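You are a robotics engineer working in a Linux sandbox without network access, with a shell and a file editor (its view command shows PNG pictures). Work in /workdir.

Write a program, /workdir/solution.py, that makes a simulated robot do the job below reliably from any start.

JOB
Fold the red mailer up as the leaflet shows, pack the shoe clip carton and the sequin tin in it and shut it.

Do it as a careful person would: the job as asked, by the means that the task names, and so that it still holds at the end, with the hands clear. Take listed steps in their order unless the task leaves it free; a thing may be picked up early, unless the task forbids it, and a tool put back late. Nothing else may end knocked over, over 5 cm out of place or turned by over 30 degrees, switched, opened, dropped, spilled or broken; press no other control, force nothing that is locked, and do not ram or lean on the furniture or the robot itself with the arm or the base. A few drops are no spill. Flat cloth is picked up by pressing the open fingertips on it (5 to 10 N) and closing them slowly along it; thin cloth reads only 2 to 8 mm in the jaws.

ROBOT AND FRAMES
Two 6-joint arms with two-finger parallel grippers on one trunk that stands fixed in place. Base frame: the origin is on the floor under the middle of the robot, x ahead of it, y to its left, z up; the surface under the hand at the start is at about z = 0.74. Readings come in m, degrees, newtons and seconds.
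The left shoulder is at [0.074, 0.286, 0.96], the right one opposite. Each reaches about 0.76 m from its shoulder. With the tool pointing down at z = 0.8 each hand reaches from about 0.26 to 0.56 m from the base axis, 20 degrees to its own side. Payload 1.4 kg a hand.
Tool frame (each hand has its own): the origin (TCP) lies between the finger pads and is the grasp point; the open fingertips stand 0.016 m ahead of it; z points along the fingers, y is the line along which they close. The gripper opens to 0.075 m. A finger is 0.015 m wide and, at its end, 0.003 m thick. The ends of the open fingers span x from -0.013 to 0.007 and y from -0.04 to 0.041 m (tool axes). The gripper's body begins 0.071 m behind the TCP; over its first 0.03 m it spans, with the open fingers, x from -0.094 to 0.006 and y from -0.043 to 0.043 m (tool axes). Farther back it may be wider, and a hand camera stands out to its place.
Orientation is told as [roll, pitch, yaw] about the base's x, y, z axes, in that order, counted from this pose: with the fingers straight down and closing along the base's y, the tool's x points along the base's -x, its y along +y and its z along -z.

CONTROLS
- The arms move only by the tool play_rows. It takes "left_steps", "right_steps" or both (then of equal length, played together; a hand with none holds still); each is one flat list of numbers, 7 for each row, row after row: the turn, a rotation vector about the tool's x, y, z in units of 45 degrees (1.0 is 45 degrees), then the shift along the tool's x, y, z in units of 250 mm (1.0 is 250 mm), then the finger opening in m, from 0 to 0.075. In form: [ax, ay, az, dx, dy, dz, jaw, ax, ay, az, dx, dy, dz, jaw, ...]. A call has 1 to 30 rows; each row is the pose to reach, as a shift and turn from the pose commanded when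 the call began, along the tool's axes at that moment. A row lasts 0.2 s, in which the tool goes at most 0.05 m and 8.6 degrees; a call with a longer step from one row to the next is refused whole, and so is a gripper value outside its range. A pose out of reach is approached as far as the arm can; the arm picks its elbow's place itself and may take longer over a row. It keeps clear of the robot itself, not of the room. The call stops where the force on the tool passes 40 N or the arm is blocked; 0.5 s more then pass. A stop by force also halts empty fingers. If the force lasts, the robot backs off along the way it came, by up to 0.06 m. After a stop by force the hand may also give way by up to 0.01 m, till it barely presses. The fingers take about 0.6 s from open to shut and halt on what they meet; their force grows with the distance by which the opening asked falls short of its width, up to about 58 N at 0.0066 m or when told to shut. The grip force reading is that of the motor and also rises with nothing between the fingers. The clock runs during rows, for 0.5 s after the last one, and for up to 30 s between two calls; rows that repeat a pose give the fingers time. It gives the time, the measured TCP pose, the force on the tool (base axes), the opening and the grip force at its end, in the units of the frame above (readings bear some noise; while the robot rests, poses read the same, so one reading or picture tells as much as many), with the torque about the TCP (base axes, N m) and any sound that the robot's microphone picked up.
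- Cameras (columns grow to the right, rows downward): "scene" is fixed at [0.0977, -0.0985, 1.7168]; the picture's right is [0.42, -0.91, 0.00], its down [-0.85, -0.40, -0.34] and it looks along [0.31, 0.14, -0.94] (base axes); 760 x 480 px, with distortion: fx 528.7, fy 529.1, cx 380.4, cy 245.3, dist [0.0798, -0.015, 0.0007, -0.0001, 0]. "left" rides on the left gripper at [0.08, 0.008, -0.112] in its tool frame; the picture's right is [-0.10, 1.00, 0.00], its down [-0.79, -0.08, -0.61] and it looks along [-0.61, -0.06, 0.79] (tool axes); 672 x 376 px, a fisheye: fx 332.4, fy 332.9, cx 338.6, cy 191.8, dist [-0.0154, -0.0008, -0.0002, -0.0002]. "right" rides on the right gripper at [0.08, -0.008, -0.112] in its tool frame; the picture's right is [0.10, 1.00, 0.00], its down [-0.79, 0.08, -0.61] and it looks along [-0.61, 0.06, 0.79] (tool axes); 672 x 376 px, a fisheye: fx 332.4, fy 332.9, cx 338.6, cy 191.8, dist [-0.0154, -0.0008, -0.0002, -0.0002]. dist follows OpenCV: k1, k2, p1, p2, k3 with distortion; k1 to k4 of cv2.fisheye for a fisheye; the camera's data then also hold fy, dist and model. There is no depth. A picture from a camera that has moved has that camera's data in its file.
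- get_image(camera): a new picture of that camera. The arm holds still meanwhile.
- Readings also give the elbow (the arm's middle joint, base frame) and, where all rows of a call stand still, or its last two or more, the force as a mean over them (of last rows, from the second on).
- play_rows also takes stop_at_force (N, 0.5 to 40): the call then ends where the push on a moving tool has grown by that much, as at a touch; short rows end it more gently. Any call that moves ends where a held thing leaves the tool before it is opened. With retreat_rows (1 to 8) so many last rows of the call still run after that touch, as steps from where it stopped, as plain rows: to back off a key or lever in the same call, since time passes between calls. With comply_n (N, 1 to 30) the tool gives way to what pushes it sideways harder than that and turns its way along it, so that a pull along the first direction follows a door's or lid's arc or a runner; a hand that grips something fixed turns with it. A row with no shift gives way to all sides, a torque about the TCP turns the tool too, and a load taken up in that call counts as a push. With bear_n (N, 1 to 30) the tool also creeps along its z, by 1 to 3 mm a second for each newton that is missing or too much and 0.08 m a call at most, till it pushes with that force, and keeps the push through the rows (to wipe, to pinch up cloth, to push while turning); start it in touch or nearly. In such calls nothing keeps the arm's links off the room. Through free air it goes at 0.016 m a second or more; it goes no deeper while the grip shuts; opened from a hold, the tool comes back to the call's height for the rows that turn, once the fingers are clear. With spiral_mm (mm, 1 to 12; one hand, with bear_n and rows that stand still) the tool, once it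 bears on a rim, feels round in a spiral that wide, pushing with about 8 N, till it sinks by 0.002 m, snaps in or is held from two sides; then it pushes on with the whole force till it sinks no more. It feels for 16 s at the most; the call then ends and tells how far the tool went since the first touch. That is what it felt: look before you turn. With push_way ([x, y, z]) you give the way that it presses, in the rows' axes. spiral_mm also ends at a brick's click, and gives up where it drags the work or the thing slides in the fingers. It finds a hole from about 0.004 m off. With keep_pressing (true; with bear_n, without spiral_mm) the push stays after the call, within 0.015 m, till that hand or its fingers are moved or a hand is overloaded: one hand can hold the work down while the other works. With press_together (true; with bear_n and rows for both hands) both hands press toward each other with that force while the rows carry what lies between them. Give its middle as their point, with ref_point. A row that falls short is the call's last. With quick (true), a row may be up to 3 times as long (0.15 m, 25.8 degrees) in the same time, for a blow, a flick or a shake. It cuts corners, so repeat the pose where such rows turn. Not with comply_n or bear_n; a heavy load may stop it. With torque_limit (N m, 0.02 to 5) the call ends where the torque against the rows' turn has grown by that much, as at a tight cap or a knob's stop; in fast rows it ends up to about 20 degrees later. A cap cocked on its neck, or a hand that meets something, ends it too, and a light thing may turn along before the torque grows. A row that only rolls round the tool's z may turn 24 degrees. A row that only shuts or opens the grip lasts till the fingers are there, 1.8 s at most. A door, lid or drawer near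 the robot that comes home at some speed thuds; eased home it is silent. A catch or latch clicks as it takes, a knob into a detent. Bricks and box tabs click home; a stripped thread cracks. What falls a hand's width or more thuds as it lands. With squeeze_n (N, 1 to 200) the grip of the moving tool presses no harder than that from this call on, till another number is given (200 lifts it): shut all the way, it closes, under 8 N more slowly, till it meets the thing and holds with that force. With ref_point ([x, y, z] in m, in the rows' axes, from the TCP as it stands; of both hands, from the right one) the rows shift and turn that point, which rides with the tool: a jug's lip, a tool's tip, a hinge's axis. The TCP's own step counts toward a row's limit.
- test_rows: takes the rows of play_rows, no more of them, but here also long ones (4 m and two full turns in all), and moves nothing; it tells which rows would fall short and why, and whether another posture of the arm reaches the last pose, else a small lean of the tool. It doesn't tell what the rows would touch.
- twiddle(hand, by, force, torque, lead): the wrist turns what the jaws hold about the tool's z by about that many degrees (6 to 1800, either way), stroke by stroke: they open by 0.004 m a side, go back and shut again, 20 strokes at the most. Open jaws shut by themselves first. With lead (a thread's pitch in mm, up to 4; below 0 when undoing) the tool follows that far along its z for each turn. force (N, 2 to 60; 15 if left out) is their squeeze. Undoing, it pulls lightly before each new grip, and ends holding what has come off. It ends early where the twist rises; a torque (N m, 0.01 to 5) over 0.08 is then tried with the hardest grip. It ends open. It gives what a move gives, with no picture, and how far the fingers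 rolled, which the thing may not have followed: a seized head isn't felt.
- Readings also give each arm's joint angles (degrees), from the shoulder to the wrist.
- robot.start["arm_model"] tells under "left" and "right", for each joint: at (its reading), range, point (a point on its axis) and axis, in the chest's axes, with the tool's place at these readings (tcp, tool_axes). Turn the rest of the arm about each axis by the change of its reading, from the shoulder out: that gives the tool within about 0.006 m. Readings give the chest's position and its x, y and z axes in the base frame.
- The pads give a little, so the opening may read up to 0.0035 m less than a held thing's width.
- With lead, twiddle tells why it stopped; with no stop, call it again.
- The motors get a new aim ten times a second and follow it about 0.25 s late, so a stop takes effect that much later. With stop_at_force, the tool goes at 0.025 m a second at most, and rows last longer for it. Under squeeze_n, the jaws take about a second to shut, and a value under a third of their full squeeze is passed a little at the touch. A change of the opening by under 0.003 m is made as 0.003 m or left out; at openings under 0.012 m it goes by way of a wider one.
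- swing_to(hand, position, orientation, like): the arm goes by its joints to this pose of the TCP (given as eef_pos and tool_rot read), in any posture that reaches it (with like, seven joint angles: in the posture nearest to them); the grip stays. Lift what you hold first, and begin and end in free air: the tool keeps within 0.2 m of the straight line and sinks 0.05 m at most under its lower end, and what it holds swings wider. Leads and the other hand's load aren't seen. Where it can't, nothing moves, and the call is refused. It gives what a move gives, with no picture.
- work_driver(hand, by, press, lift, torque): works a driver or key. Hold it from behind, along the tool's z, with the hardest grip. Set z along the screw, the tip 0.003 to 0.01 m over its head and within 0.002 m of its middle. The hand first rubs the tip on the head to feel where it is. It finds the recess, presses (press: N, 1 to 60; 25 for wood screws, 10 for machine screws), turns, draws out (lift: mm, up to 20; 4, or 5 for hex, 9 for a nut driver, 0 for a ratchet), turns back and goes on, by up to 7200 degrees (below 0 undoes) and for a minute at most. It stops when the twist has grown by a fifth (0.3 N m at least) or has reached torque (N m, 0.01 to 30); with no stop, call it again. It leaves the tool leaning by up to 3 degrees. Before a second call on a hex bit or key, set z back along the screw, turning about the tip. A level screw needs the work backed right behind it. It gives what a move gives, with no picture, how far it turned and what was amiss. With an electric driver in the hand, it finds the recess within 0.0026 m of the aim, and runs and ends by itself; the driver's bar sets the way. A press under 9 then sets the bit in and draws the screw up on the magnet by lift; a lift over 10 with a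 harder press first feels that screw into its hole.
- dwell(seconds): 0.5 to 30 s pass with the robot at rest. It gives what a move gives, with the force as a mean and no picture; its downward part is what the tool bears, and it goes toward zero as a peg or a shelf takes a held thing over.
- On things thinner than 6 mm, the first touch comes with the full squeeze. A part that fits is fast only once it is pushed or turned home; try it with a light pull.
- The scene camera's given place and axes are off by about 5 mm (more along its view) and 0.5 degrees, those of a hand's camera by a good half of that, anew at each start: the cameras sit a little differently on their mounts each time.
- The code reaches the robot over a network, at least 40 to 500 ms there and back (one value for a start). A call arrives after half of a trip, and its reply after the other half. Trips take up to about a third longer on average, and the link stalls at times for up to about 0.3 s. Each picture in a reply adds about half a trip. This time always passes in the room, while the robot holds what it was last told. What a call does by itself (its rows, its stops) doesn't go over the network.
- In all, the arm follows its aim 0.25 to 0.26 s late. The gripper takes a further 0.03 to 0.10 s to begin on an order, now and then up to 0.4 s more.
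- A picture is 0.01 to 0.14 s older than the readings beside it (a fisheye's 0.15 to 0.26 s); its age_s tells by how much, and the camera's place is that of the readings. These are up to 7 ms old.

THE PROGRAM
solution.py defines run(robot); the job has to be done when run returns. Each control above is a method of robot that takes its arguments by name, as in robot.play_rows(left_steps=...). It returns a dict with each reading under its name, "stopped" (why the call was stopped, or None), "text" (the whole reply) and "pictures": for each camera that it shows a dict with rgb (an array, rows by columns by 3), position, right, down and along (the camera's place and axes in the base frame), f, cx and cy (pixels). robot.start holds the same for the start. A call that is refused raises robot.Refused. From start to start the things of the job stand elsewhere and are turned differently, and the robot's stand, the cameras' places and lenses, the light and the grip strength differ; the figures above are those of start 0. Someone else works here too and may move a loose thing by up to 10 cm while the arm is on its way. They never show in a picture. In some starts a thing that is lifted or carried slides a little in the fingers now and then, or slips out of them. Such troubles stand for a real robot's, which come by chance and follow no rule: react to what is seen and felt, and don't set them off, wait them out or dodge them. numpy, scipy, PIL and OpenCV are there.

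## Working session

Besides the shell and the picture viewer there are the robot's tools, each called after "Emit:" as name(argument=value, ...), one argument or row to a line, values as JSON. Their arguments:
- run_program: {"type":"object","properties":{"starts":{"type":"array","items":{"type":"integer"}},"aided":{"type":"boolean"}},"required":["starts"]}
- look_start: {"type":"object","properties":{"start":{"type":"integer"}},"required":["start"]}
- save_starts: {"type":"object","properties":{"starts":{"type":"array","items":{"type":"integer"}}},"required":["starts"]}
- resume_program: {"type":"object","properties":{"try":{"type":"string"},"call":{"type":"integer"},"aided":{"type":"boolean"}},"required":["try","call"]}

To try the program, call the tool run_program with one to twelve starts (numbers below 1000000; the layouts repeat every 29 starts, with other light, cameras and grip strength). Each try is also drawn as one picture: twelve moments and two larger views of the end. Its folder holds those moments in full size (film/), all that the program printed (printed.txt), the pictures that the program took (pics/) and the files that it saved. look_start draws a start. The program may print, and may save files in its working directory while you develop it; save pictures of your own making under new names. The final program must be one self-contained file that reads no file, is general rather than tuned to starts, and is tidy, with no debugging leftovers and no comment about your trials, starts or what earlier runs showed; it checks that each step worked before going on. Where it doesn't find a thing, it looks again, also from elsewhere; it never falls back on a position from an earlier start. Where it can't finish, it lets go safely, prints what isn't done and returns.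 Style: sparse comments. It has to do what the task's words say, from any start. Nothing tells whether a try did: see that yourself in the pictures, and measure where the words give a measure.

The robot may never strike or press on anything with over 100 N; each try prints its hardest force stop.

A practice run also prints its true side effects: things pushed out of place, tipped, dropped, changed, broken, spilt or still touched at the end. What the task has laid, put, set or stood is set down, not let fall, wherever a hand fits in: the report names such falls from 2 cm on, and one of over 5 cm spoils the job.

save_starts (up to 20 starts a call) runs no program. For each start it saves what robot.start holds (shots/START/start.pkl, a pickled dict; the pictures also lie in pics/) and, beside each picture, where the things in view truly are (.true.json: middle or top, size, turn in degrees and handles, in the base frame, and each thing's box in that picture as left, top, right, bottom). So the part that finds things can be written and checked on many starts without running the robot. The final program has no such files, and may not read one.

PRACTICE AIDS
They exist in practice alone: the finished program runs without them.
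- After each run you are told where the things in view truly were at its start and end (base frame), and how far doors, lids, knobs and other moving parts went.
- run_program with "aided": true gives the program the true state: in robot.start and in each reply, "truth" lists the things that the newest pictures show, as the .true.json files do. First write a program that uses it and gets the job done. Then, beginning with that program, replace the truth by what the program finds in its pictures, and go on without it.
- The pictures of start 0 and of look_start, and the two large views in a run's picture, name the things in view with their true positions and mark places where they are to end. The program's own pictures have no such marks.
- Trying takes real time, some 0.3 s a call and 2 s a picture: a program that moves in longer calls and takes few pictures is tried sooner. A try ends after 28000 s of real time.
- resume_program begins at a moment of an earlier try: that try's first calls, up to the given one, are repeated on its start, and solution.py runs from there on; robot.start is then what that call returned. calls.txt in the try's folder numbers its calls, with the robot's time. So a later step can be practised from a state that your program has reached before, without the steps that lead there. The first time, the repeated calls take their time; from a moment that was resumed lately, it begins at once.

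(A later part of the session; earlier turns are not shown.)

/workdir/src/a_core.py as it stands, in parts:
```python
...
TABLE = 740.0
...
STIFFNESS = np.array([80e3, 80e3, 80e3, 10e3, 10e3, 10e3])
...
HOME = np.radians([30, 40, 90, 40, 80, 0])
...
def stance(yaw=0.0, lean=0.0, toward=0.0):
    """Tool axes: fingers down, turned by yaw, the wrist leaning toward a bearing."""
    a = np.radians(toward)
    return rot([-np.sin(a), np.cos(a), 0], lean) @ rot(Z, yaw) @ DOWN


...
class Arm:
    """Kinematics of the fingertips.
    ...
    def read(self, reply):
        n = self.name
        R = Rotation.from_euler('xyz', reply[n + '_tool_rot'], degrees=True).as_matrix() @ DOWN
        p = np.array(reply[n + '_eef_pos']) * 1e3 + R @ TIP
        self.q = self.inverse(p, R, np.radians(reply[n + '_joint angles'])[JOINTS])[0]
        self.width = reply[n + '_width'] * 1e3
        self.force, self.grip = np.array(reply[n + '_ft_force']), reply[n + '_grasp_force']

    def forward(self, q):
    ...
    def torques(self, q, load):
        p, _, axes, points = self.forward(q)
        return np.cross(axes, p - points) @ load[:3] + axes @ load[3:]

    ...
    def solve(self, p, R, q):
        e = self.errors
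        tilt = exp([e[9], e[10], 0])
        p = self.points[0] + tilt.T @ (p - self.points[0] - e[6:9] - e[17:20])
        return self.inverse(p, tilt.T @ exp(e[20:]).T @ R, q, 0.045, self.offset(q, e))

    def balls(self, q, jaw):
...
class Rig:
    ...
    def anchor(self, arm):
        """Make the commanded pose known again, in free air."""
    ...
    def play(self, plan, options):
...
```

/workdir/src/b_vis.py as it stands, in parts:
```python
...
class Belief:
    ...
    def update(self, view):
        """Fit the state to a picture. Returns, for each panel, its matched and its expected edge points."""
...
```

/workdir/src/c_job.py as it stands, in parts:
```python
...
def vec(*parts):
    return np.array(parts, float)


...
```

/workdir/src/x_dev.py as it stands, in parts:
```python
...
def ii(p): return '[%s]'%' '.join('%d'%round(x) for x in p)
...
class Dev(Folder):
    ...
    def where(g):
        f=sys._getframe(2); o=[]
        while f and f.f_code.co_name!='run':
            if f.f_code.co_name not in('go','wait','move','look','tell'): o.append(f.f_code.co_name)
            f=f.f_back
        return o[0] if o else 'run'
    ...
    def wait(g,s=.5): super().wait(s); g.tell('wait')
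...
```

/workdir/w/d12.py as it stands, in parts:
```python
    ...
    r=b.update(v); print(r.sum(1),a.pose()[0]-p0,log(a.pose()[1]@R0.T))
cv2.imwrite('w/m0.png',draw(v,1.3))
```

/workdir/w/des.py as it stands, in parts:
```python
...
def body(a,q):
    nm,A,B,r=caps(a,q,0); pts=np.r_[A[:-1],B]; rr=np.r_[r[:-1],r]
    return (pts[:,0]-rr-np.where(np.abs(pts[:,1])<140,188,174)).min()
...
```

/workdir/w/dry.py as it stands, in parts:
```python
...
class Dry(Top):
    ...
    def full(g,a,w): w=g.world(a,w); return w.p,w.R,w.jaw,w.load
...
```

Emit:
resume_program(
  try="runs/053_start9",
  call=99,
  aided=true,
)

```text
start 9: the program crashed; ended at 249 s after 15 calls; force stops 0; side effects: mailer front is still touched; picture: runs/054_start9/film.png
truly, at the start (base frame, m): red mailer middle [0.381, 0.036, 0.741], turned -85.0 degrees; shoe clip carton middle [0.395, -0.337, 0.748], turned -159.0 degrees; red mailer inside top [0.385, 0.037, 0.743], turned -85.0 degrees; sequin tin middle [0.462, 0.338, 0.748], turned -87.0 degrees; red mailer right front ear middle [0.311, -0.078, 0.741], turned to -0.0 degrees (shut 90.0, open 0.0); red mailer right outer wall middle [0.391, -0.081, 0.741], turned to -0.0 degrees (shut 90.0, open 0.0); red mailer right wall top middle [0.394, -0.114, 0.741], turned to -0.0 degrees (shut 90.0, open 0.0); red mailer front wall middle [0.301, 0.029, 0.741], turned to 0.0 degrees (shut 90.0, open 0.0); red mailer right inner wall middle [0.397, -0.146, 0.741], turned to -0.0 degrees (shut 90.0, open 0.0); red mailer right back ear middle [0.47, -0.064, 0.741], turned to 0.0 degrees (shut 90.0, open 0.0); red mailer left front ear middle [0.293, 0.137, 0.741], turned to -0.0 degrees (shut 90.0, open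 0.0); red mailer left outer wall middle [0.371, 0.154, 0.741], turned to -0.0 degrees (shut 90.0, open 0.0); red mailer left wall top middle [0.368, 0.187, 0.741], turned to -0.0 degrees (shut 90.0, open 0.0); red mailer left inner wall middle [0.365, 0.219, 0.741], turned to -0.0 degrees (shut 90.0, open 0.0); red mailer back wall middle [0.462, 0.043, 0.741], turned to -0.0 degrees (shut 90.0, open 0.0); red mailer left back ear middle [0.451, 0.15, 0.741], turned to 0.0 degrees (shut 90.0, open 0.0)
truly, at the end (base frame, m): red mailer middle [0.416, 0.004, 0.741], turned -92.0 degrees; shoe clip carton middle [0.395, -0.337, 0.748], turned -159.0 degrees; red mailer inside top [0.42, 0.003, 0.743], turned -92.0 degrees; sequin tin middle [0.462, 0.338, 0.748], turned -87.0 degrees; red mailer front wall middle [0.362, 0.006, 0.771], turned to 85.4 degrees (shut 90.0, open 0.0); red mailer right front ear middle [0.353, -0.101, 0.769], turned to -11.3 degrees (shut 90.0, open 0.0); red mailer left front ear middle [0.362, 0.113, 0.769], turned to -11.3 degrees (shut 90.0, open 0.0); red mailer right outer wall middle [0.411, -0.114, 0.742], turned to 0.3 degrees (shut 90.0, open 0.0); red mailer right wall top middle [0.409, -0.147, 0.742], turned to -0.2 degrees (shut 90.0, open 0.0); red mailer left wall top middle [0.422, 0.154, 0.742], turned to 0.1 degrees (shut 90.0, open 0.0); red mailer left inner wall middle [0.423, 0.186, 0.742], turned to -0.1 degrees (shut 90.0, open 0.0); red mailer left outer wall middle [0.421, 0.121, 0.742], turned to 0.0 degrees (shut 90.0, open 0.0); red mailer back wall middle [0.483, 0.001, 0.766], turned to 56.8 degrees (shut 90.0, open 0.0); red mailer right back ear middle [0.478, -0.107, 0.765], turned to -1.0 degrees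 (shut 90.0, open 0.0); red mailer right inner wall middle [0.408, -0.179, 0.742], turned to 0.3 degrees (shut 90.0, open 0.0); red mailer right lid wing middle [0.522, -0.099, 0.833], turned to 1.2 degrees (shut 90.0, open 0.0)
truly, parts that move: red mailer right front ear turns from 90 (shut) to 0 (open) degrees: -0 at the start, -11.3 to -0 on the way, -11.3 at the end; red mailer right outer wall turns from 90 (shut) to 0 (open) degrees: -0 at the start, -0.1 to 0.3 on the way, 0.3 at the end; red mailer right wall top turns from 90 (shut) to 0 (open) degrees: -0 at the start, -0.2 to -0 on the way, -0.2 at the end; red mailer front wall turns from 90 (shut) to 0 (open) degrees: 0 at the start, 0 to 88.2 on the way, 85.4 at the end; red mailer right inner wall turns from 90 (shut) to 0 (open) degrees: -0 at the start, -0 to 0.3 on the way, 0.3 at the end; red mailer right back ear turns from 90 (shut) to 0 (open) degrees: 0 at the start, -1.1 to 0 on the way, -1 at the end; red mailer left front ear turns from 90 (shut) to 0 (open) degrees: -0 at the start, -11.3 to -0 on the way, -11.3 at the end; red mailer left outer wall turns from 90 (shut) to 0 (open) degrees: -0 at the start, -0 to -0 on the way, 0 at the end
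#100 shut r[-54 45 30]e[-1 -1 -1] w2.5 | fr85 ba79 lfe-11 rfe-11 box[377 3 18 0] 
#101 wait |  
2.5
#102 carry r[-54 45 31]e[-3 0 0] w2.5 | ba76 box[410 6 1 0] 
#103 carry r[-54 45 30]e[-2 1 0] w2.5 |  
#104 look [295 310] off[ 1.3 -7.3  0. ] |  
#105 travel l[74 153 33]e[-1 1 0] w9.9 |  
#106 ear l[75 121 10]e[-2 -1 3] |  
#107 sweep l[44 120 18]e[-10 -2 -6] | lbe45 
#108 sweep l[28 109 22]e[-8 -1 -2] | fr88 ba66 lbe58 box[411 6 0 2] 
#109 sweep l[20 90 24]e[-1 1 -3] | fr86 ba60 lbe76 box[413 5 -1 0] 
#110 sweep l[24 69 23]e[0 2 -2] | ba54 lbe95 
#111 sweep l[32 58 21]e[2 0 4] | ba42 lbe110 box[415 4 -2 0] 
#112 wait |  
#113 ear l[19 138 46]e[-1 1 -5] | ba57 lbe58 
#114 travel l[-96 150 39]e[-1 0 -1] |  left hand out of reach, approached as far as the arm can: row 14 (row 14: the arm would meet the robot's body; short by 0.011 m an
DEMAND a move was cut short 0025
right_grasp_force: 26.4
right_joint angles: [38.1, 34.2, 0.0, 106.3, 28.1, 77.0, -50.8]
right_elbow: [0.1931, -0.1959, 1.1777]
left joints allow a turn about the tool's z of: [0.0, -90.0]
chest position: [-0.0, -0.0, 0.9601]
chest axes: [[1.0, 0.0, 0.0001], [0.0, 1.0, 0.0], [-0.0001, 0.0, 1.0]]
Traceback (most recent call last):
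  File "solution.py", line 1059, in run
    g.ear(L,'back'); g.ear(L,'front'); g.park(L); g.look(L); g.release(R); g.look(None)
                     ~~~~~^^^^^^^^^^^
  File "solution.py", line 970, in ear
    self.travel(arm, behind(w, 40))
    ~~~~~~~~~~~^^^^^^^^^^^^^^^^^^^^
  File "solution.py", line 788, in travel
    self.demand(self.move({arm: path}, 36, hold), 'a move was cut short')
    ~~~~~~~~~~~^^^^^^^^^^^^^^^^^^^^^^^^^^^^^^^^^^^^^^^^^^^^^^^^^^^^^^^^^^
  File "solution.py", line 1055, in demand
    if 'short' in t or getattr(g,'strict',False): raise Failed(t)
                                                  ^^^^^^^^^^^^^^^
<run_path>.Failed: a move was cut short
```

View /workdir/runs/054_start9/film.png

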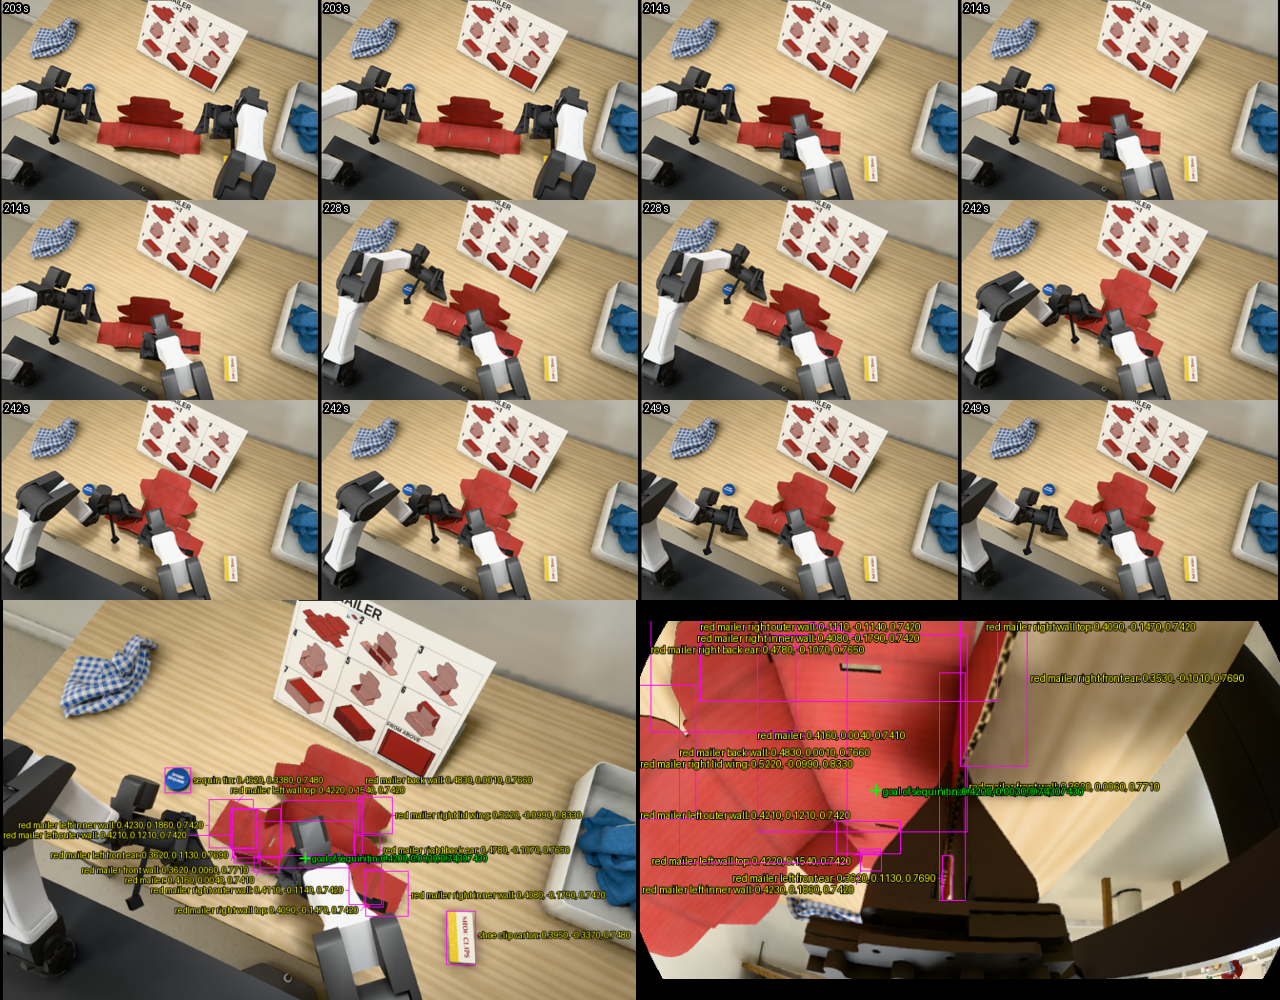

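```bash
cd /workdir; cat > w/jd.py <<'E'
exec(open('w/dry.py').read())
def load(run,n):
    s=pickle.load(open(glob.glob(f'runs/{run}_*/state_{n}.pkl')[0],'rb')); A=[Arm.__new__(Arm) for _ in 'lr']
    for a,d in zip(A,s['arms']): a.__dict__.update(d)
    return A,s
if __name__=='__main__' and len(sys.argv)>3:
  for n in sys.argv[3:]:
    A,s=load(sys.argv[1],n); a=A[sys.argv[2]=='r']; D=np.degrees
    want=a.solve(*a.aim,a.q)[0]
    print(n,'q',ii(D(a.q)),'lead',ii(a.lead),'q-want',D(a.q-want),'sent-q',D(a.sent-a.q),'push',D(a.torques(a.q,a.load)/STIFFNESS),'body%.0f/%.0f'%(body(a,want),body(a,a.q)))
  print('slack',D(a.slack),'err',a.errors[:11])
E
python w/jd.py 054 l 105 106 107 108 109 110 111 113 114; grep -o "left hand out of reach.\{300\}" -r runs/054_start9/*.txt | head -2
```

```text
105 q [-2 55 88 30 36 3] lead [-1 1 1 -1 -1 -1] q-want [-0.2 -0.4  0.6 -0.4  0.3 -0.2] sent-q [-0.4  1.7  0.2 -0.4 -1.4 -0.7] push [0. 0. 0. 0. 0. 0.] body192/191
106 q [3 57 90 20 36 11] lead [1 1 1 -1 1 1] q-want [ 0.2 -0.6  0.9 -0.2  0.  -0. ] sent-q [ 0.3  2.  -0.1 -0.6  0.9  0.9] push [0. 0. 0. 0. 0. 0.] body194/191
107 q [4 52 100 17 36 12] lead [1 -1 1 -1 1 1] q-want [ 0.5  0.9  0.1  1.5 -0.   0.1] sent-q [ 0.7 -2.1  1.1 -0.1 -0.8  1.1] push [ 0.7  0.2  0.5  2.3 -1.8  0.3] body163/156
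108 q [5 45 117 -8 38 29] lead [1 -1 1 -1 1 1] q-want [ 0.1  0.6 -0.2  1.9 -1.1 -0.9] sent-q [ 0.8 -2.1  1.  -2.5  0.4  2.2] push [ 0.4 -0.2  0.   0.3 -1.8  0.4] body129/125
109 q [8 41 130 -34 44 47] lead [1 -1 1 -1 1 1] q-want [-0.   0.5 -0.1 -0.2 -0.2 -0.4] sent-q [ 0.7 -2.1  0.4 -1.9  0.7  1.6] push [ 0.1 -0.3 -0.4 -1.3 -0.5  0.3] body105/104
110 q [13 42 137 -51 54 62] lead [1 1 1 -1 1 1] q-want [-0.1  0.2 -0.3  0.9 -0.1 -0.5] sent-q [ 0.6  0.8  0.5 -3.3  1.3  1.7] push [-0.  -0.4 -0.5 -1.6  0.1  0.3] body79/80
111 q [17 43 139 -60 61 71] lead [1 1 -1 -1 1 1] q-want [-0.  -0.3 -0.1 -0.1 -0.2  0.2] sent-q [ 0.4  1.2 -1.2 -2.7  2.   1. ] push [-0.1 -0.4 -0.6 -1.9  0.8  0.3] body69/70
113 q [0 38 121 -4 38 25] lead [-1 -1 1 1 -1 -1] q-want [-0.2  0.6  0.1 -0.5  0.1 -0.1] sent-q [-0.3 -2.   0.7  1.3 -1.2 -0.8] push [0. 0. 0. 0. 0. 0.] body116/116
114 q [-2 25 155 -28 39 30] lead [0 0 0 0 0 0] q-want [ 0.2  0.1 -0.  -0.   0.1  0. ] sent-q [0. 0. 0. 0. 0. 0.] push [0. 0. 0. 0. 0. 0.] body-7/-8
slack [[0.4 1.2 0.7 0.8 1.  0.8]
 [0.4 1.2 0.7 0.8 1.  0.8]] err [-0.2 -0.2  0.3  5.   0.  -1.1 22.8 -7.2 -2.9 -0.4 -0.3]
```

```bash
cd /workdir; cat > w/an18.py <<'E'
import sys; sys.argv=sys.argv[:1]
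exec(open('w/jd.py').read())
import matplotlib; matplotlib.use('Agg'); import matplotlib.pyplot as plt
rows={}
for f in glob.glob('runs/*_start9/state_*.pkl'):
    s=pickle.load(open(f,'rb'))
    for k,d in enumerate(s['arms']):
        if 'travel' not in d or 'load' not in d or d['load'].any() or d['adrift']: continue
        a=Arm.__new__(Arm); a.__dict__.update(d); p,Rt,ax,pt=a.forward(a.q)
        tq=lambda c:-np.cross(ax,c-pt)[:,2]
        rows[(k,)+tuple(a.sent.round(4))]=(k,a.lead,a.travel,np.degrees(a.sent-a.q),tq(pt[2]),tq(pt[3]),tq(p-130*Rt[:,2]-30*Rt[:,0]),p[2])
rows=list(rows.values()); print(len(rows)); pickle.dump(rows,open('w/fr.pkl','wb'))
K,LD,TR,E,T2,T3,T4,H=map(np.array,zip(*rows))
fig,A=plt.subplots(2,6,figsize=(18,7))
for k in 0,1:
    for j in range(6):
        m=(K==k)&(np.abs(TR[:,j])>.02)&(np.sign(TR[:,j])==LD[:,j])&(H>752)
        x=T4[m,j]+(T3[m,j]*(j<3)+T2[m,j]*(j<2))
        A[k,j].scatter(x if j else np.degrees(TR[m,j]),E[m,j],c=LD[m,j],s=9,cmap='coolwarm'); A[k,j].set_ylim(-3,3); A[k,j].grid()
plt.tight_layout(); plt.savefig('w/m0.png',dpi=70)
E
python w/an18.py
```

```text
Traceback (most recent call last):
  File "/workdir/w/an18.py", line 3, in <module>
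    import matplotlib; matplotlib.use('Agg'); import matplotlib.pyplot as plt
    ^^^^^^^^^^^^^^^^^
ModuleNotFoundError: No module named 'matplotlib'
```

View /workdir/w/m0.png

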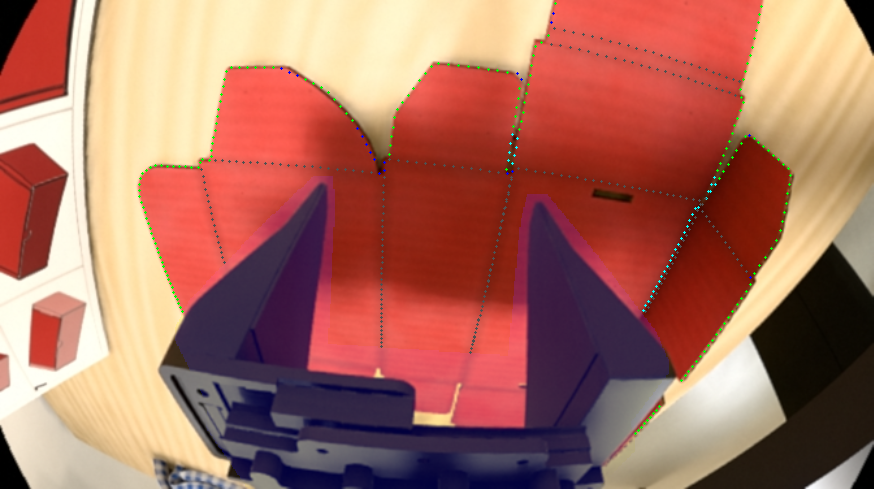

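```bash
cd /workdir; python - <<'E'
s=open('w/an18.py').read()
s=s.replace("import matplotlib; matplotlib.use('Agg'); import matplotlib.pyplot as plt\n","")
s=s[:s.index("fig,A=")]+'''
im=np.full((500,1320,3),255,np.uint8)
for k in 0,1:
    for j in range(6):
        m=(K==k)&(np.abs(TR[:,j])>.02)&(np.sign(TR[:,j])==LD[:,j])&(H>752)
        x=T4[m,j]+(T3[m,j]*(j<3)+T2[m,j]*(j<2))
        if not j: x=np.degrees(TR[m,j])
        for e in range(-2,3): cv2.line(im,(j*220+5,k*250+125-e*45),(j*220+215,k*250+125-e*45),(200,200,200) if e else (0,0,0))
        cv2.putText(im,'%.0f..%.0f'%(x.min(),x.max()),(j*220+10,k*250+15),0,.45,(0,0,0))
        for a,b,c in zip((x-x.min())/np.ptp(x),E[m,j].clip(-2.7,2.7),LD[m,j]): cv2.circle(im,(int(j*220+10+200*a),int(k*250+125-45*b)),2,(0,0,255) if c>0 else (255,0,0),-1)
cv2.imwrite('w/m0.png',im)
'''
open('w/an18.py','w').write(s)
E
python w/an18.py
```

```text
120
```

View /workdir/w/m0.png

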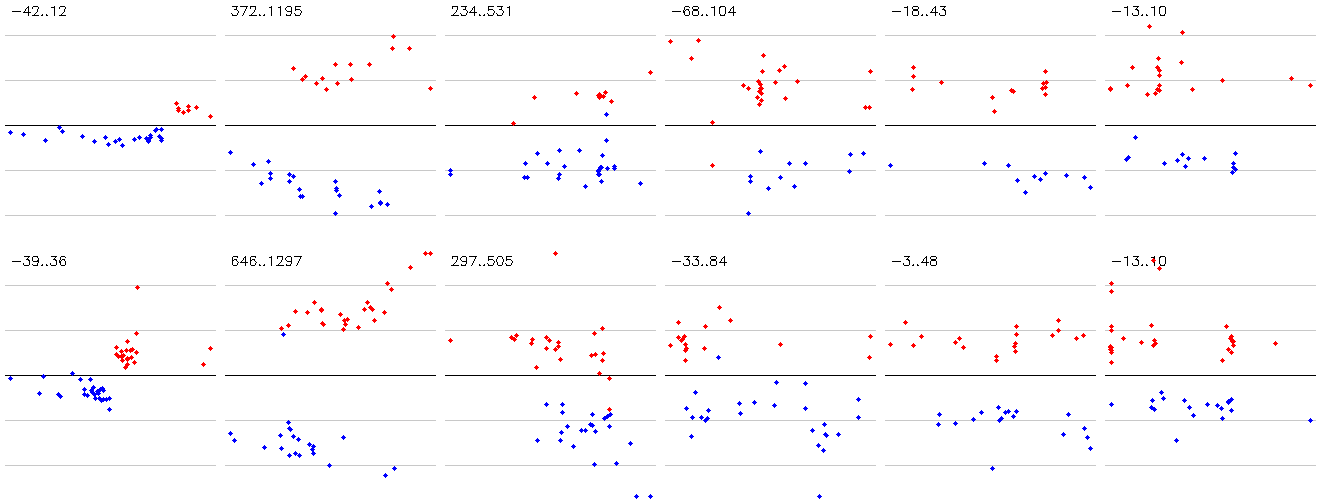

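```bash
cd /workdir; cat > w/e37.py <<'E'
def run(robot):
    g=Rig(robot); rng=np.random.default_rng(1); out=[]
    for a in g.arms: g.anchor(a)
    for i in range(16):
        goal={}
        for a in g.arms:
            while 1:
                p=vec(rng.uniform(340,540),a.side*rng.uniform(170,300),TABLE+rng.uniform(70,130)); Rt=stance(a.side*rng.uniform(-90,20),rng.uniform(0,55),a.side*rng.uniform(70,120))
                q,m=a.solve(p,Rt,HOME)
                if m<1 and np.minimum(q-a.limits[:,0],a.limits[:,1]-q).min()>.25 and q[2]>.7 and a.balls(q,75)[:-12,0].min()>250 and (a.balls(q,75)[:,1]*a.side).min()>70 and a.balls(q,75)[:,2].min()>TABLE+60: break
            goal[a]=q
        if not g.play({a:[(a.sent+(goal[a]-a.sent)*f,75) for f in np.linspace(0,1,12)[1:]] for a in g.arms},{}): print('short',i); [g.anchor(a) for a in g.arms]; continue
        s={a:rng.choice([-1,1],6) for a in g.arms}
        for k in 1,-1,1:
            q0={a:a.q for a in g.arms}
            g.play({a:[(a.sent+k*s[a]*np.radians([2.5,5,4,5,5,5])*f,75) for f in (.2,.4,.6,.8,1)] for a in g.arms},{})
            q1={a:a.q for a in g.arms}; g.wait()
            for a in g.arms: out.append((a.side,k*s[a],q0[a],q1[a],a.q,a.sent))
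    pickle.dump((out,[a.__dict__ for a in g.arms]),open('fr.pkl','wb'))
E
./mk w/e37.py
```

```text
(no output)
```

Emit:
run_program(
  starts=[9,27],
  aided=true,
)

```text
start 9: the program ran to its end; ended at 219 s after 114 calls; force stops 0; side effects: none; picture: runs/055_start9/film.png
truly, at the start (base frame, m): red mailer middle [0.381, 0.036, 0.741], turned -85.0 degrees; shoe clip carton middle [0.395, -0.337, 0.748], turned -159.0 degrees; red mailer inside top [0.385, 0.037, 0.743], turned -85.0 degrees; sequin tin middle [0.462, 0.338, 0.748], turned -87.0 degrees; red mailer right front ear middle [0.311, -0.078, 0.741], turned to -0.0 degrees (shut 90.0, open 0.0); red mailer right outer wall middle [0.391, -0.081, 0.741], turned to -0.0 degrees (shut 90.0, open 0.0); red mailer right wall top middle [0.394, -0.114, 0.741], turned to -0.0 degrees (shut 90.0, open 0.0); red mailer front wall middle [0.301, 0.029, 0.741], turned to 0.0 degrees (shut 90.0, open 0.0); red mailer right inner wall middle [0.397, -0.146, 0.741], turned to -0.0 degrees (shut 90.0, open 0.0); red mailer right back ear middle [0.47, -0.064, 0.741], turned to 0.0 degrees (shut 90.0, open 0.0); red mailer left front ear middle [0.293, 0.137, 0.741], turned to -0.0 degrees (shut 90.0, open 0.0); red mailer left outer wall middle [0.371, 0.154, 0.741], turned to -0.0 degrees (shut 90.0, open 0.0); red mailer left wall top middle [0.368, 0.187, 0.741], turned to -0.0 degrees (shut 90.0, open 0.0); red mailer left inner wall middle [0.365, 0.219, 0.741], turned to -0.0 degrees (shut 90.0, open 0.0); red mailer back wall middle [0.462, 0.043, 0.741], turned to -0.0 degrees (shut 90.0, open 0.0); red mailer left back ear middle [0.451, 0.15, 0.741], turned to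 0.0 degrees (shut 90.0, open 0.0)
truly, at the end (base frame, m): red mailer middle [0.381, 0.036, 0.741], turned -85.0 degrees; shoe clip carton middle [0.395, -0.337, 0.748], turned -159.0 degrees; red mailer inside top [0.385, 0.037, 0.743], turned -85.0 degrees; sequin tin middle [0.462, 0.338, 0.748], turned -87.0 degrees; red mailer left lid wing middle [0.533, 0.148, 0.741], turned to 0.0 degrees (shut 90.0, open 0.0); red mailer left back ear middle [0.451, 0.15, 0.741], turned to 0.0 degrees (shut 90.0, open 0.0); red mailer left inner wall middle [0.365, 0.219, 0.741], turned to -0.0 degrees (shut 90.0, open 0.0); red mailer left wall top middle [0.368, 0.187, 0.741], turned to -0.0 degrees (shut 90.0, open 0.0); red mailer left outer wall middle [0.371, 0.154, 0.741], turned to -0.0 degrees (shut 90.0, open 0.0); red mailer right inner wall middle [0.397, -0.146, 0.741], turned to -0.0 degrees (shut 90.0, open 0.0); red mailer lid middle [0.541, 0.05, 0.741], turned to -0.0 degrees (shut 90.0, open 0.0); red mailer tuck flap middle [0.616, 0.057, 0.741], turned to -0.0 degrees (shut 90.0, open 0.0); red mailer back wall middle [0.462, 0.043, 0.741], turned to -0.0 degrees (shut 90.0, open 0.0); red mailer right wall top middle [0.394, -0.114, 0.741], turned to -0.0 degrees (shut 90.0, open 0.0); red mailer right back ear middle [0.47, -0.064, 0.741], turned to 0.0 degrees (shut 90.0, open 0.0); red mailer right outer wall middle [0.391, -0.081, 0.741], turned to -0.0 degrees (shut 90.0, open 0.0)
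truly, parts that move: red mailer right front ear turns from 90 (shut) to 0 (open) degrees: -0 at the start, -0 to -0 on the way, -0 at the end; red mailer right outer wall turns from 90 (shut) to 0 (open) degrees: -0 at the start, -0 to -0 on the way, -0 at the end; red mailer right wall top turns from 90 (shut) to 0 (open) degrees: -0 at the start, -0 to -0 on the way, -0 at the end; red mailer front wall turns from 90 (shut) to 0 (open) degrees: 0 at the start, 0 to 0 on the way, 0 at the end; red mailer right inner wall turns from 90 (shut) to 0 (open) degrees: -0 at the start, -0 to -0 on the way, -0 at the end; red mailer right back ear turns from 90 (shut) to 0 (open) degrees: 0 at the start, 0 to 0 on the way, 0 at the end; red mailer left front ear turns from 90 (shut) to 0 (open) degrees: -0 at the start, -0 to -0 on the way, -0 at the end; red mailer left outer wall turns from 90 (shut) to 0 (open) degrees: -0 at the start, -0 to -0 on the way, -0 at the end

start 27: the program ran to its end; ended at 192 s after 114 calls; force stops 0; side effects: none; picture: runs/055_start27/film.png
truly, at the start (base frame, m): red mailer middle [0.446, -0.019, 0.741], turned -91.0 degrees; shoe clip carton middle [0.442, -0.406, 0.748], turned -102.0 degrees; red mailer inside top [0.45, -0.02, 0.743], turned -91.0 degrees; sequin tin middle [0.474, 0.296, 0.748], turned -107.0 degrees; red mailer right front ear middle [0.365, -0.126, 0.741], turned to -0.0 degrees (shut 90.0, open 0.0); red mailer right wall top middle [0.444, -0.17, 0.741], turned to -0.0 degrees (shut 90.0, open 0.0); red mailer right inner wall middle [0.444, -0.202, 0.741], turned to -0.0 degrees (shut 90.0, open 0.0); red mailer right outer wall middle [0.445, -0.137, 0.741], turned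 to -0.0 degrees (shut 90.0, open 0.0); red mailer front wall middle [0.365, -0.018, 0.741], turned to 0.0 degrees (shut 90.0, open 0.0); red mailer right back ear middle [0.524, -0.128, 0.741], turned to 0.0 degrees (shut 90.0, open 0.0); red mailer back wall middle [0.527, -0.02, 0.741], turned to -0.0 degrees (shut 90.0, open 0.0); red mailer right lid wing middle [0.605, -0.12, 0.741], turned to 0.0 degrees (shut 90.0, open 0.0); red mailer left front ear middle [0.368, 0.089, 0.741], turned to -0.0 degrees (shut 90.0, open 0.0); red mailer left outer wall middle [0.447, 0.099, 0.741], turned to -0.0 degrees (shut 90.0, open 0.0); red mailer lid middle [0.606, -0.021, 0.741], turned to -0.0 degrees (shut 90.0, open 0.0); red mailer left back ear middle [0.527, 0.087, 0.741], turned to 0.0 degrees (shut 90.0, open 0.0)
truly, at the end (base frame, m): red mailer middle [0.446, -0.019, 0.741], turned -91.0 degrees; shoe clip carton middle [0.442, -0.406, 0.748], turned -102.0 degrees; red mailer inside top [0.45, -0.02, 0.743], turned -91.0 degrees; sequin tin middle [0.474, 0.296, 0.748], turned -107.0 degrees; red mailer right inner wall middle [0.444, -0.202, 0.741], turned to -0.0 degrees (shut 90.0, open 0.0); red mailer left inner wall middle [0.448, 0.163, 0.741], turned to -0.0 degrees (shut 90.0, open 0.0); red mailer right wall top middle [0.444, -0.17, 0.741], turned to -0.0 degrees (shut 90.0, open 0.0); red mailer left wall top middle [0.448, 0.131, 0.741], turned to -0.0 degrees (shut 90.0, open 0.0); red mailer right back ear middle [0.524, -0.128, 0.741], turned to 0.0 degrees (shut 90.0, open 0.0); red mailer right outer wall middle [0.445, -0.137, 0.741], turned to -0.0 degrees (shut 90.0, open 0.0); red mailer left back ear middle [0.527, 0.087, 0.741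], turned to 0.0 degrees (shut 90.0, open 0.0); red mailer left outer wall middle [0.447, 0.099, 0.741], turned to -0.0 degrees (shut 90.0, open 0.0); red mailer right lid wing middle [0.605, -0.12, 0.741], turned to 0.0 degrees (shut 90.0, open 0.0); red mailer left lid wing middle [0.608, 0.077, 0.741], turned to 0.0 degrees (shut 90.0, open 0.0); red mailer right front ear middle [0.365, -0.126, 0.741], turned to -0.0 degrees (shut 90.0, open 0.0); red mailer left front ear middle [0.368, 0.089, 0.741], turned to -0.0 degrees (shut 90.0, open 0.0)
truly, parts that move: red mailer right front ear turns from 90 (shut) to 0 (open) degrees: -0 at the start, -0 to -0 on the way, -0 at the end; red mailer right wall top turns from 90 (shut) to 0 (open) degrees: -0 at the start, -0 to -0 on the way, -0 at the end; red mailer right inner wall turns from 90 (shut) to 0 (open) degrees: -0 at the start, -0 to -0 on the way, -0 at the end; red mailer right outer wall turns from 90 (shut) to 0 (open) degrees: -0 at the start, -0 to -0 on the way, -0 at the end; red mailer front wall turns from 90 (shut) to 0 (open) degrees: 0 at the start, 0 to 0 on the way, 0 at the end; red mailer right back ear turns from 90 (shut) to 0 (open) degrees: 0 at the start, 0 to 0 on the way, 0 at the end; red mailer back wall turns from 90 (shut) to 0 (open) degrees: -0 at the start, -0 to -0 on the way, -0 at the end; red mailer right lid wing turns from 90 (shut) to 0 (open) degrees: 0 at the start, 0 to 0 on the way, 0 at the end
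```

```bash
cd /workdir; cat > w/an19.py <<'E'
import sys; sys.argv=sys.argv[:1]
exec(open('w/jd.py').read())
np.set_printoptions(precision=2)
im=np.full((640,1320,3),255,np.uint8); row=0
for run in '055_start9','055_start27':
  out,ds=pickle.load(open(f'runs/{run}/fr.pkl','rb'))
  for d in ds:
    a=Arm.__new__(Arm); a.__dict__.update(d); D=[]
    for side,s,q0,q1,q,sent in out:
        if side!=a.side: continue
        p,Rt,ax,pt=a.forward(q); tq=lambda c:-np.cross(ax,c-pt)[:,2]
        D.append((s,np.degrees(sent-q),np.degrees(q-q1),tq(pt[2]),tq(pt[3]),tq(p-130*Rt[:,2]-20*Rt[:,0]),np.degrees(q)))
    S,E,C,T2,T3,T4,Q=map(np.array,zip(*D)); t=run[4:]+a.name[0]+' creep%s'%np.abs(C).mean(0)
    for j in range(6):
        x=T4[:,j]+(.7*T3[:,j]*(j<3)+1.0*T2[:,j]*(j<2)); x=x/[1,800,400,80,50,20][j]
        A=np.c_[S[:,j],S[:,j]*np.abs(x),np.ones(len(x)),x]; c=np.linalg.lstsq(A,E[:,j],rcond=None)[0]
        t+='\n  J%d %s res%.2f (plain %.2f)'%(j+1,c,(E[:,j]-A@c).std(),np.mean([E[S[:,j]==k,j].std() for k in(-1,1)])) if j in(1,2,3) else ' [J%d %.2f+-%.2f]'%(j+1,(E[:,j]*S[:,j]).mean(),(E[:,j]*S[:,j]).std())
        if j in(0,4,5): x=Q[:,j]
        for e in range(-2,3): cv2.line(im,(j*220+5,row*160+80-e*30),(j*220+215,row*160+80-e*30),(200,200,200) if e else (0,0,0))
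        for u,b,c in zip((x-x.min())/np.ptp(x),E[:,j].clip(-2.6,2.6),S[:,j]): cv2.circle(im,(int(j*220+10+200*u),int(row*160+80-30*b)),2,(0,0,255) if c>0 else (255,0,0),-1)
    row+=1; print(t)
cv2.imwrite('w/m0.png',im)
E
python w/an19.py
```

```text
start9l creep[0.03 0.09 0.15 0.2  0.21 0.23] [J1 0.31+-0.10]
  J2 [ 0.37  1.07  0.24 -0.44] res0.18 (plain 0.21)
  J3 [ 0.88 -0.06 -0.63  0.56] res0.30 (plain 0.31)
  J4 [ 0.85 -0.22 -0.14 -0.2 ] res0.21 (plain 0.21) [J5 0.87+-0.24] [J6 0.79+-0.15]
start9r creep[0.03 0.07 0.1  0.25 0.24 0.2 ] [J1 0.47+-0.11]
  J2 [ 0.69  0.68  0.22 -0.48] res0.20 (plain 0.21)
  J3 [ 1.04 -0.15 -0.85  0.8 ] res0.29 (plain 0.30)
  J4 [ 0.81 -0.23 -0.   -0.19] res0.23 (plain 0.24) [J5 0.83+-0.25] [J6 0.68+-0.16]
start27l creep[0.03 0.06 0.13 0.24 0.18 0.23] [J1 0.35+-0.09]
  J2 [ 0.24  1.15  0.   -0.25] res0.31 (plain 0.33)
  J3 [ 0.98 -0.1  -1.    0.9 ] res0.51 (plain 0.51)
  J4 [ 0.74 -0.11 -0.08 -0.23] res0.32 (plain 0.32) [J5 0.97+-0.22] [J6 0.62+-0.17]
start27r creep[0.02 0.06 0.1  0.19 0.23 0.25] [J1 0.40+-0.10]
  J2 [ 1.35  0.17 -0.83  0.56] res0.23 (plain 0.23)
  J3 [-0.03  0.77 -0.28  0.14] res0.36 (plain 0.37)
  J4 [ 0.74  0.33  0.03 -0.2 ] res0.29 (plain 0.31) [J5 0.95+-0.22] [J6 0.58+-0.17]
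```

View /workdir/w/m0.png

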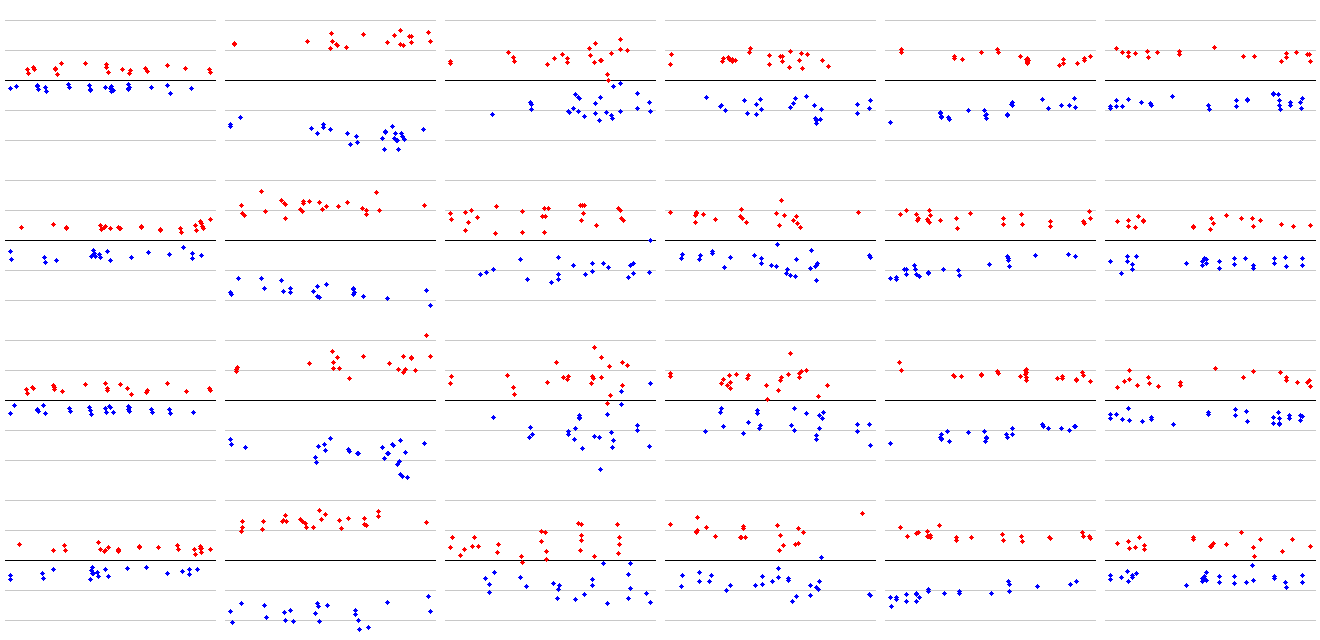

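```bash
cd /workdir; cat > w/an20.py <<'E'
import sys; sys.argv=sys.argv[:1]
exec(open('w/jd.py').read())
np.set_printoptions(precision=2)
def weight(a,q):
    p,Rt,ax,pt=a.forward(q); l=np.abs(np.cross(ax,np.array([pt[2],pt[3],p-130*Rt[:,2]])[:,None]-pt)[...,2])
    return np.array([1,.15+abs(np.cross(ax[1],pt[2]+pt[3]+p-130*Rt[:,2]-3*pt[1])[2])/1100,1,1,.75+l[2,4]/130,1])
for run in '055_start9','055_start27':
  out,ds=pickle.load(open(f'runs/{run}/fr.pkl','rb'))
  for d in ds:
    a=Arm.__new__(Arm); a.__dict__.update(d); D=[]
    for side,s,q0,q1,q,sent in out:
        if side==a.side: D.append((s,sent-q1,weight(a,q),np.array([a.torques(q,np.r_[e,0,0,0]) for e in np.eye(3)]),sent-q))
    S,E,W,J,E2=map(np.array,zip(*D)); t=run[4:]+a.name[0]
    for E in E,E2:
      for w in np.ones_like(W),W:
        sl=np.array([[(E*S/w)[S[:,j]==k,j].mean() for j in range(6)] for k in(1,-1)])
        r=E-S*w*np.where(S>0,*sl); e=np.einsum('nij,nj->ni',J,r); t+=' %s'%e.std(0)
    print(t,'\n  ',np.degrees(sl).ravel(),W[:,[1,4]].min(0),W[:,[1,4]].max(0))
E
python w/an20.py
```

```text
start9l [0.85 0.71 1.12] [0.77 0.75 0.88] [0.81 0.66 0.98] [0.78 0.69 0.88] 
   [0.36 1.25 0.74 0.7  0.79 0.85 0.27 1.71 0.87 0.93 1.13 0.75] [0.85 0.77] [1.17 1.05]
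start9r [1.13 0.8  0.98] [1.17 0.93 0.98] [0.89 0.86 0.89] [0.93 0.92 0.97] 
   [0.42 1.11 0.78 0.78 0.77 0.57 0.52 1.67 0.97 0.73 1.05 0.75] [0.89 0.75] [1.17 1.09]
start27l [1.18 0.9  1.22] [1.09 0.96 1.09] [1.22 0.78 1.14] [1.19 0.81 1.05] 
   [0.37 1.17 0.76 0.68 0.9  0.67 0.34 1.69 0.96 0.79 1.23 0.58] [0.85 0.77] [1.17 1.05]
start27r [1.21 0.88 1.24] [1.2  0.9  1.26] [1.3  0.85 1.29] [1.29 0.86 1.45] 
   [0.37 1.27 0.54 0.91 0.9  0.52 0.42 1.76 0.87 0.8  1.21 0.61] [0.89 0.75] [1.16 1.09]
```

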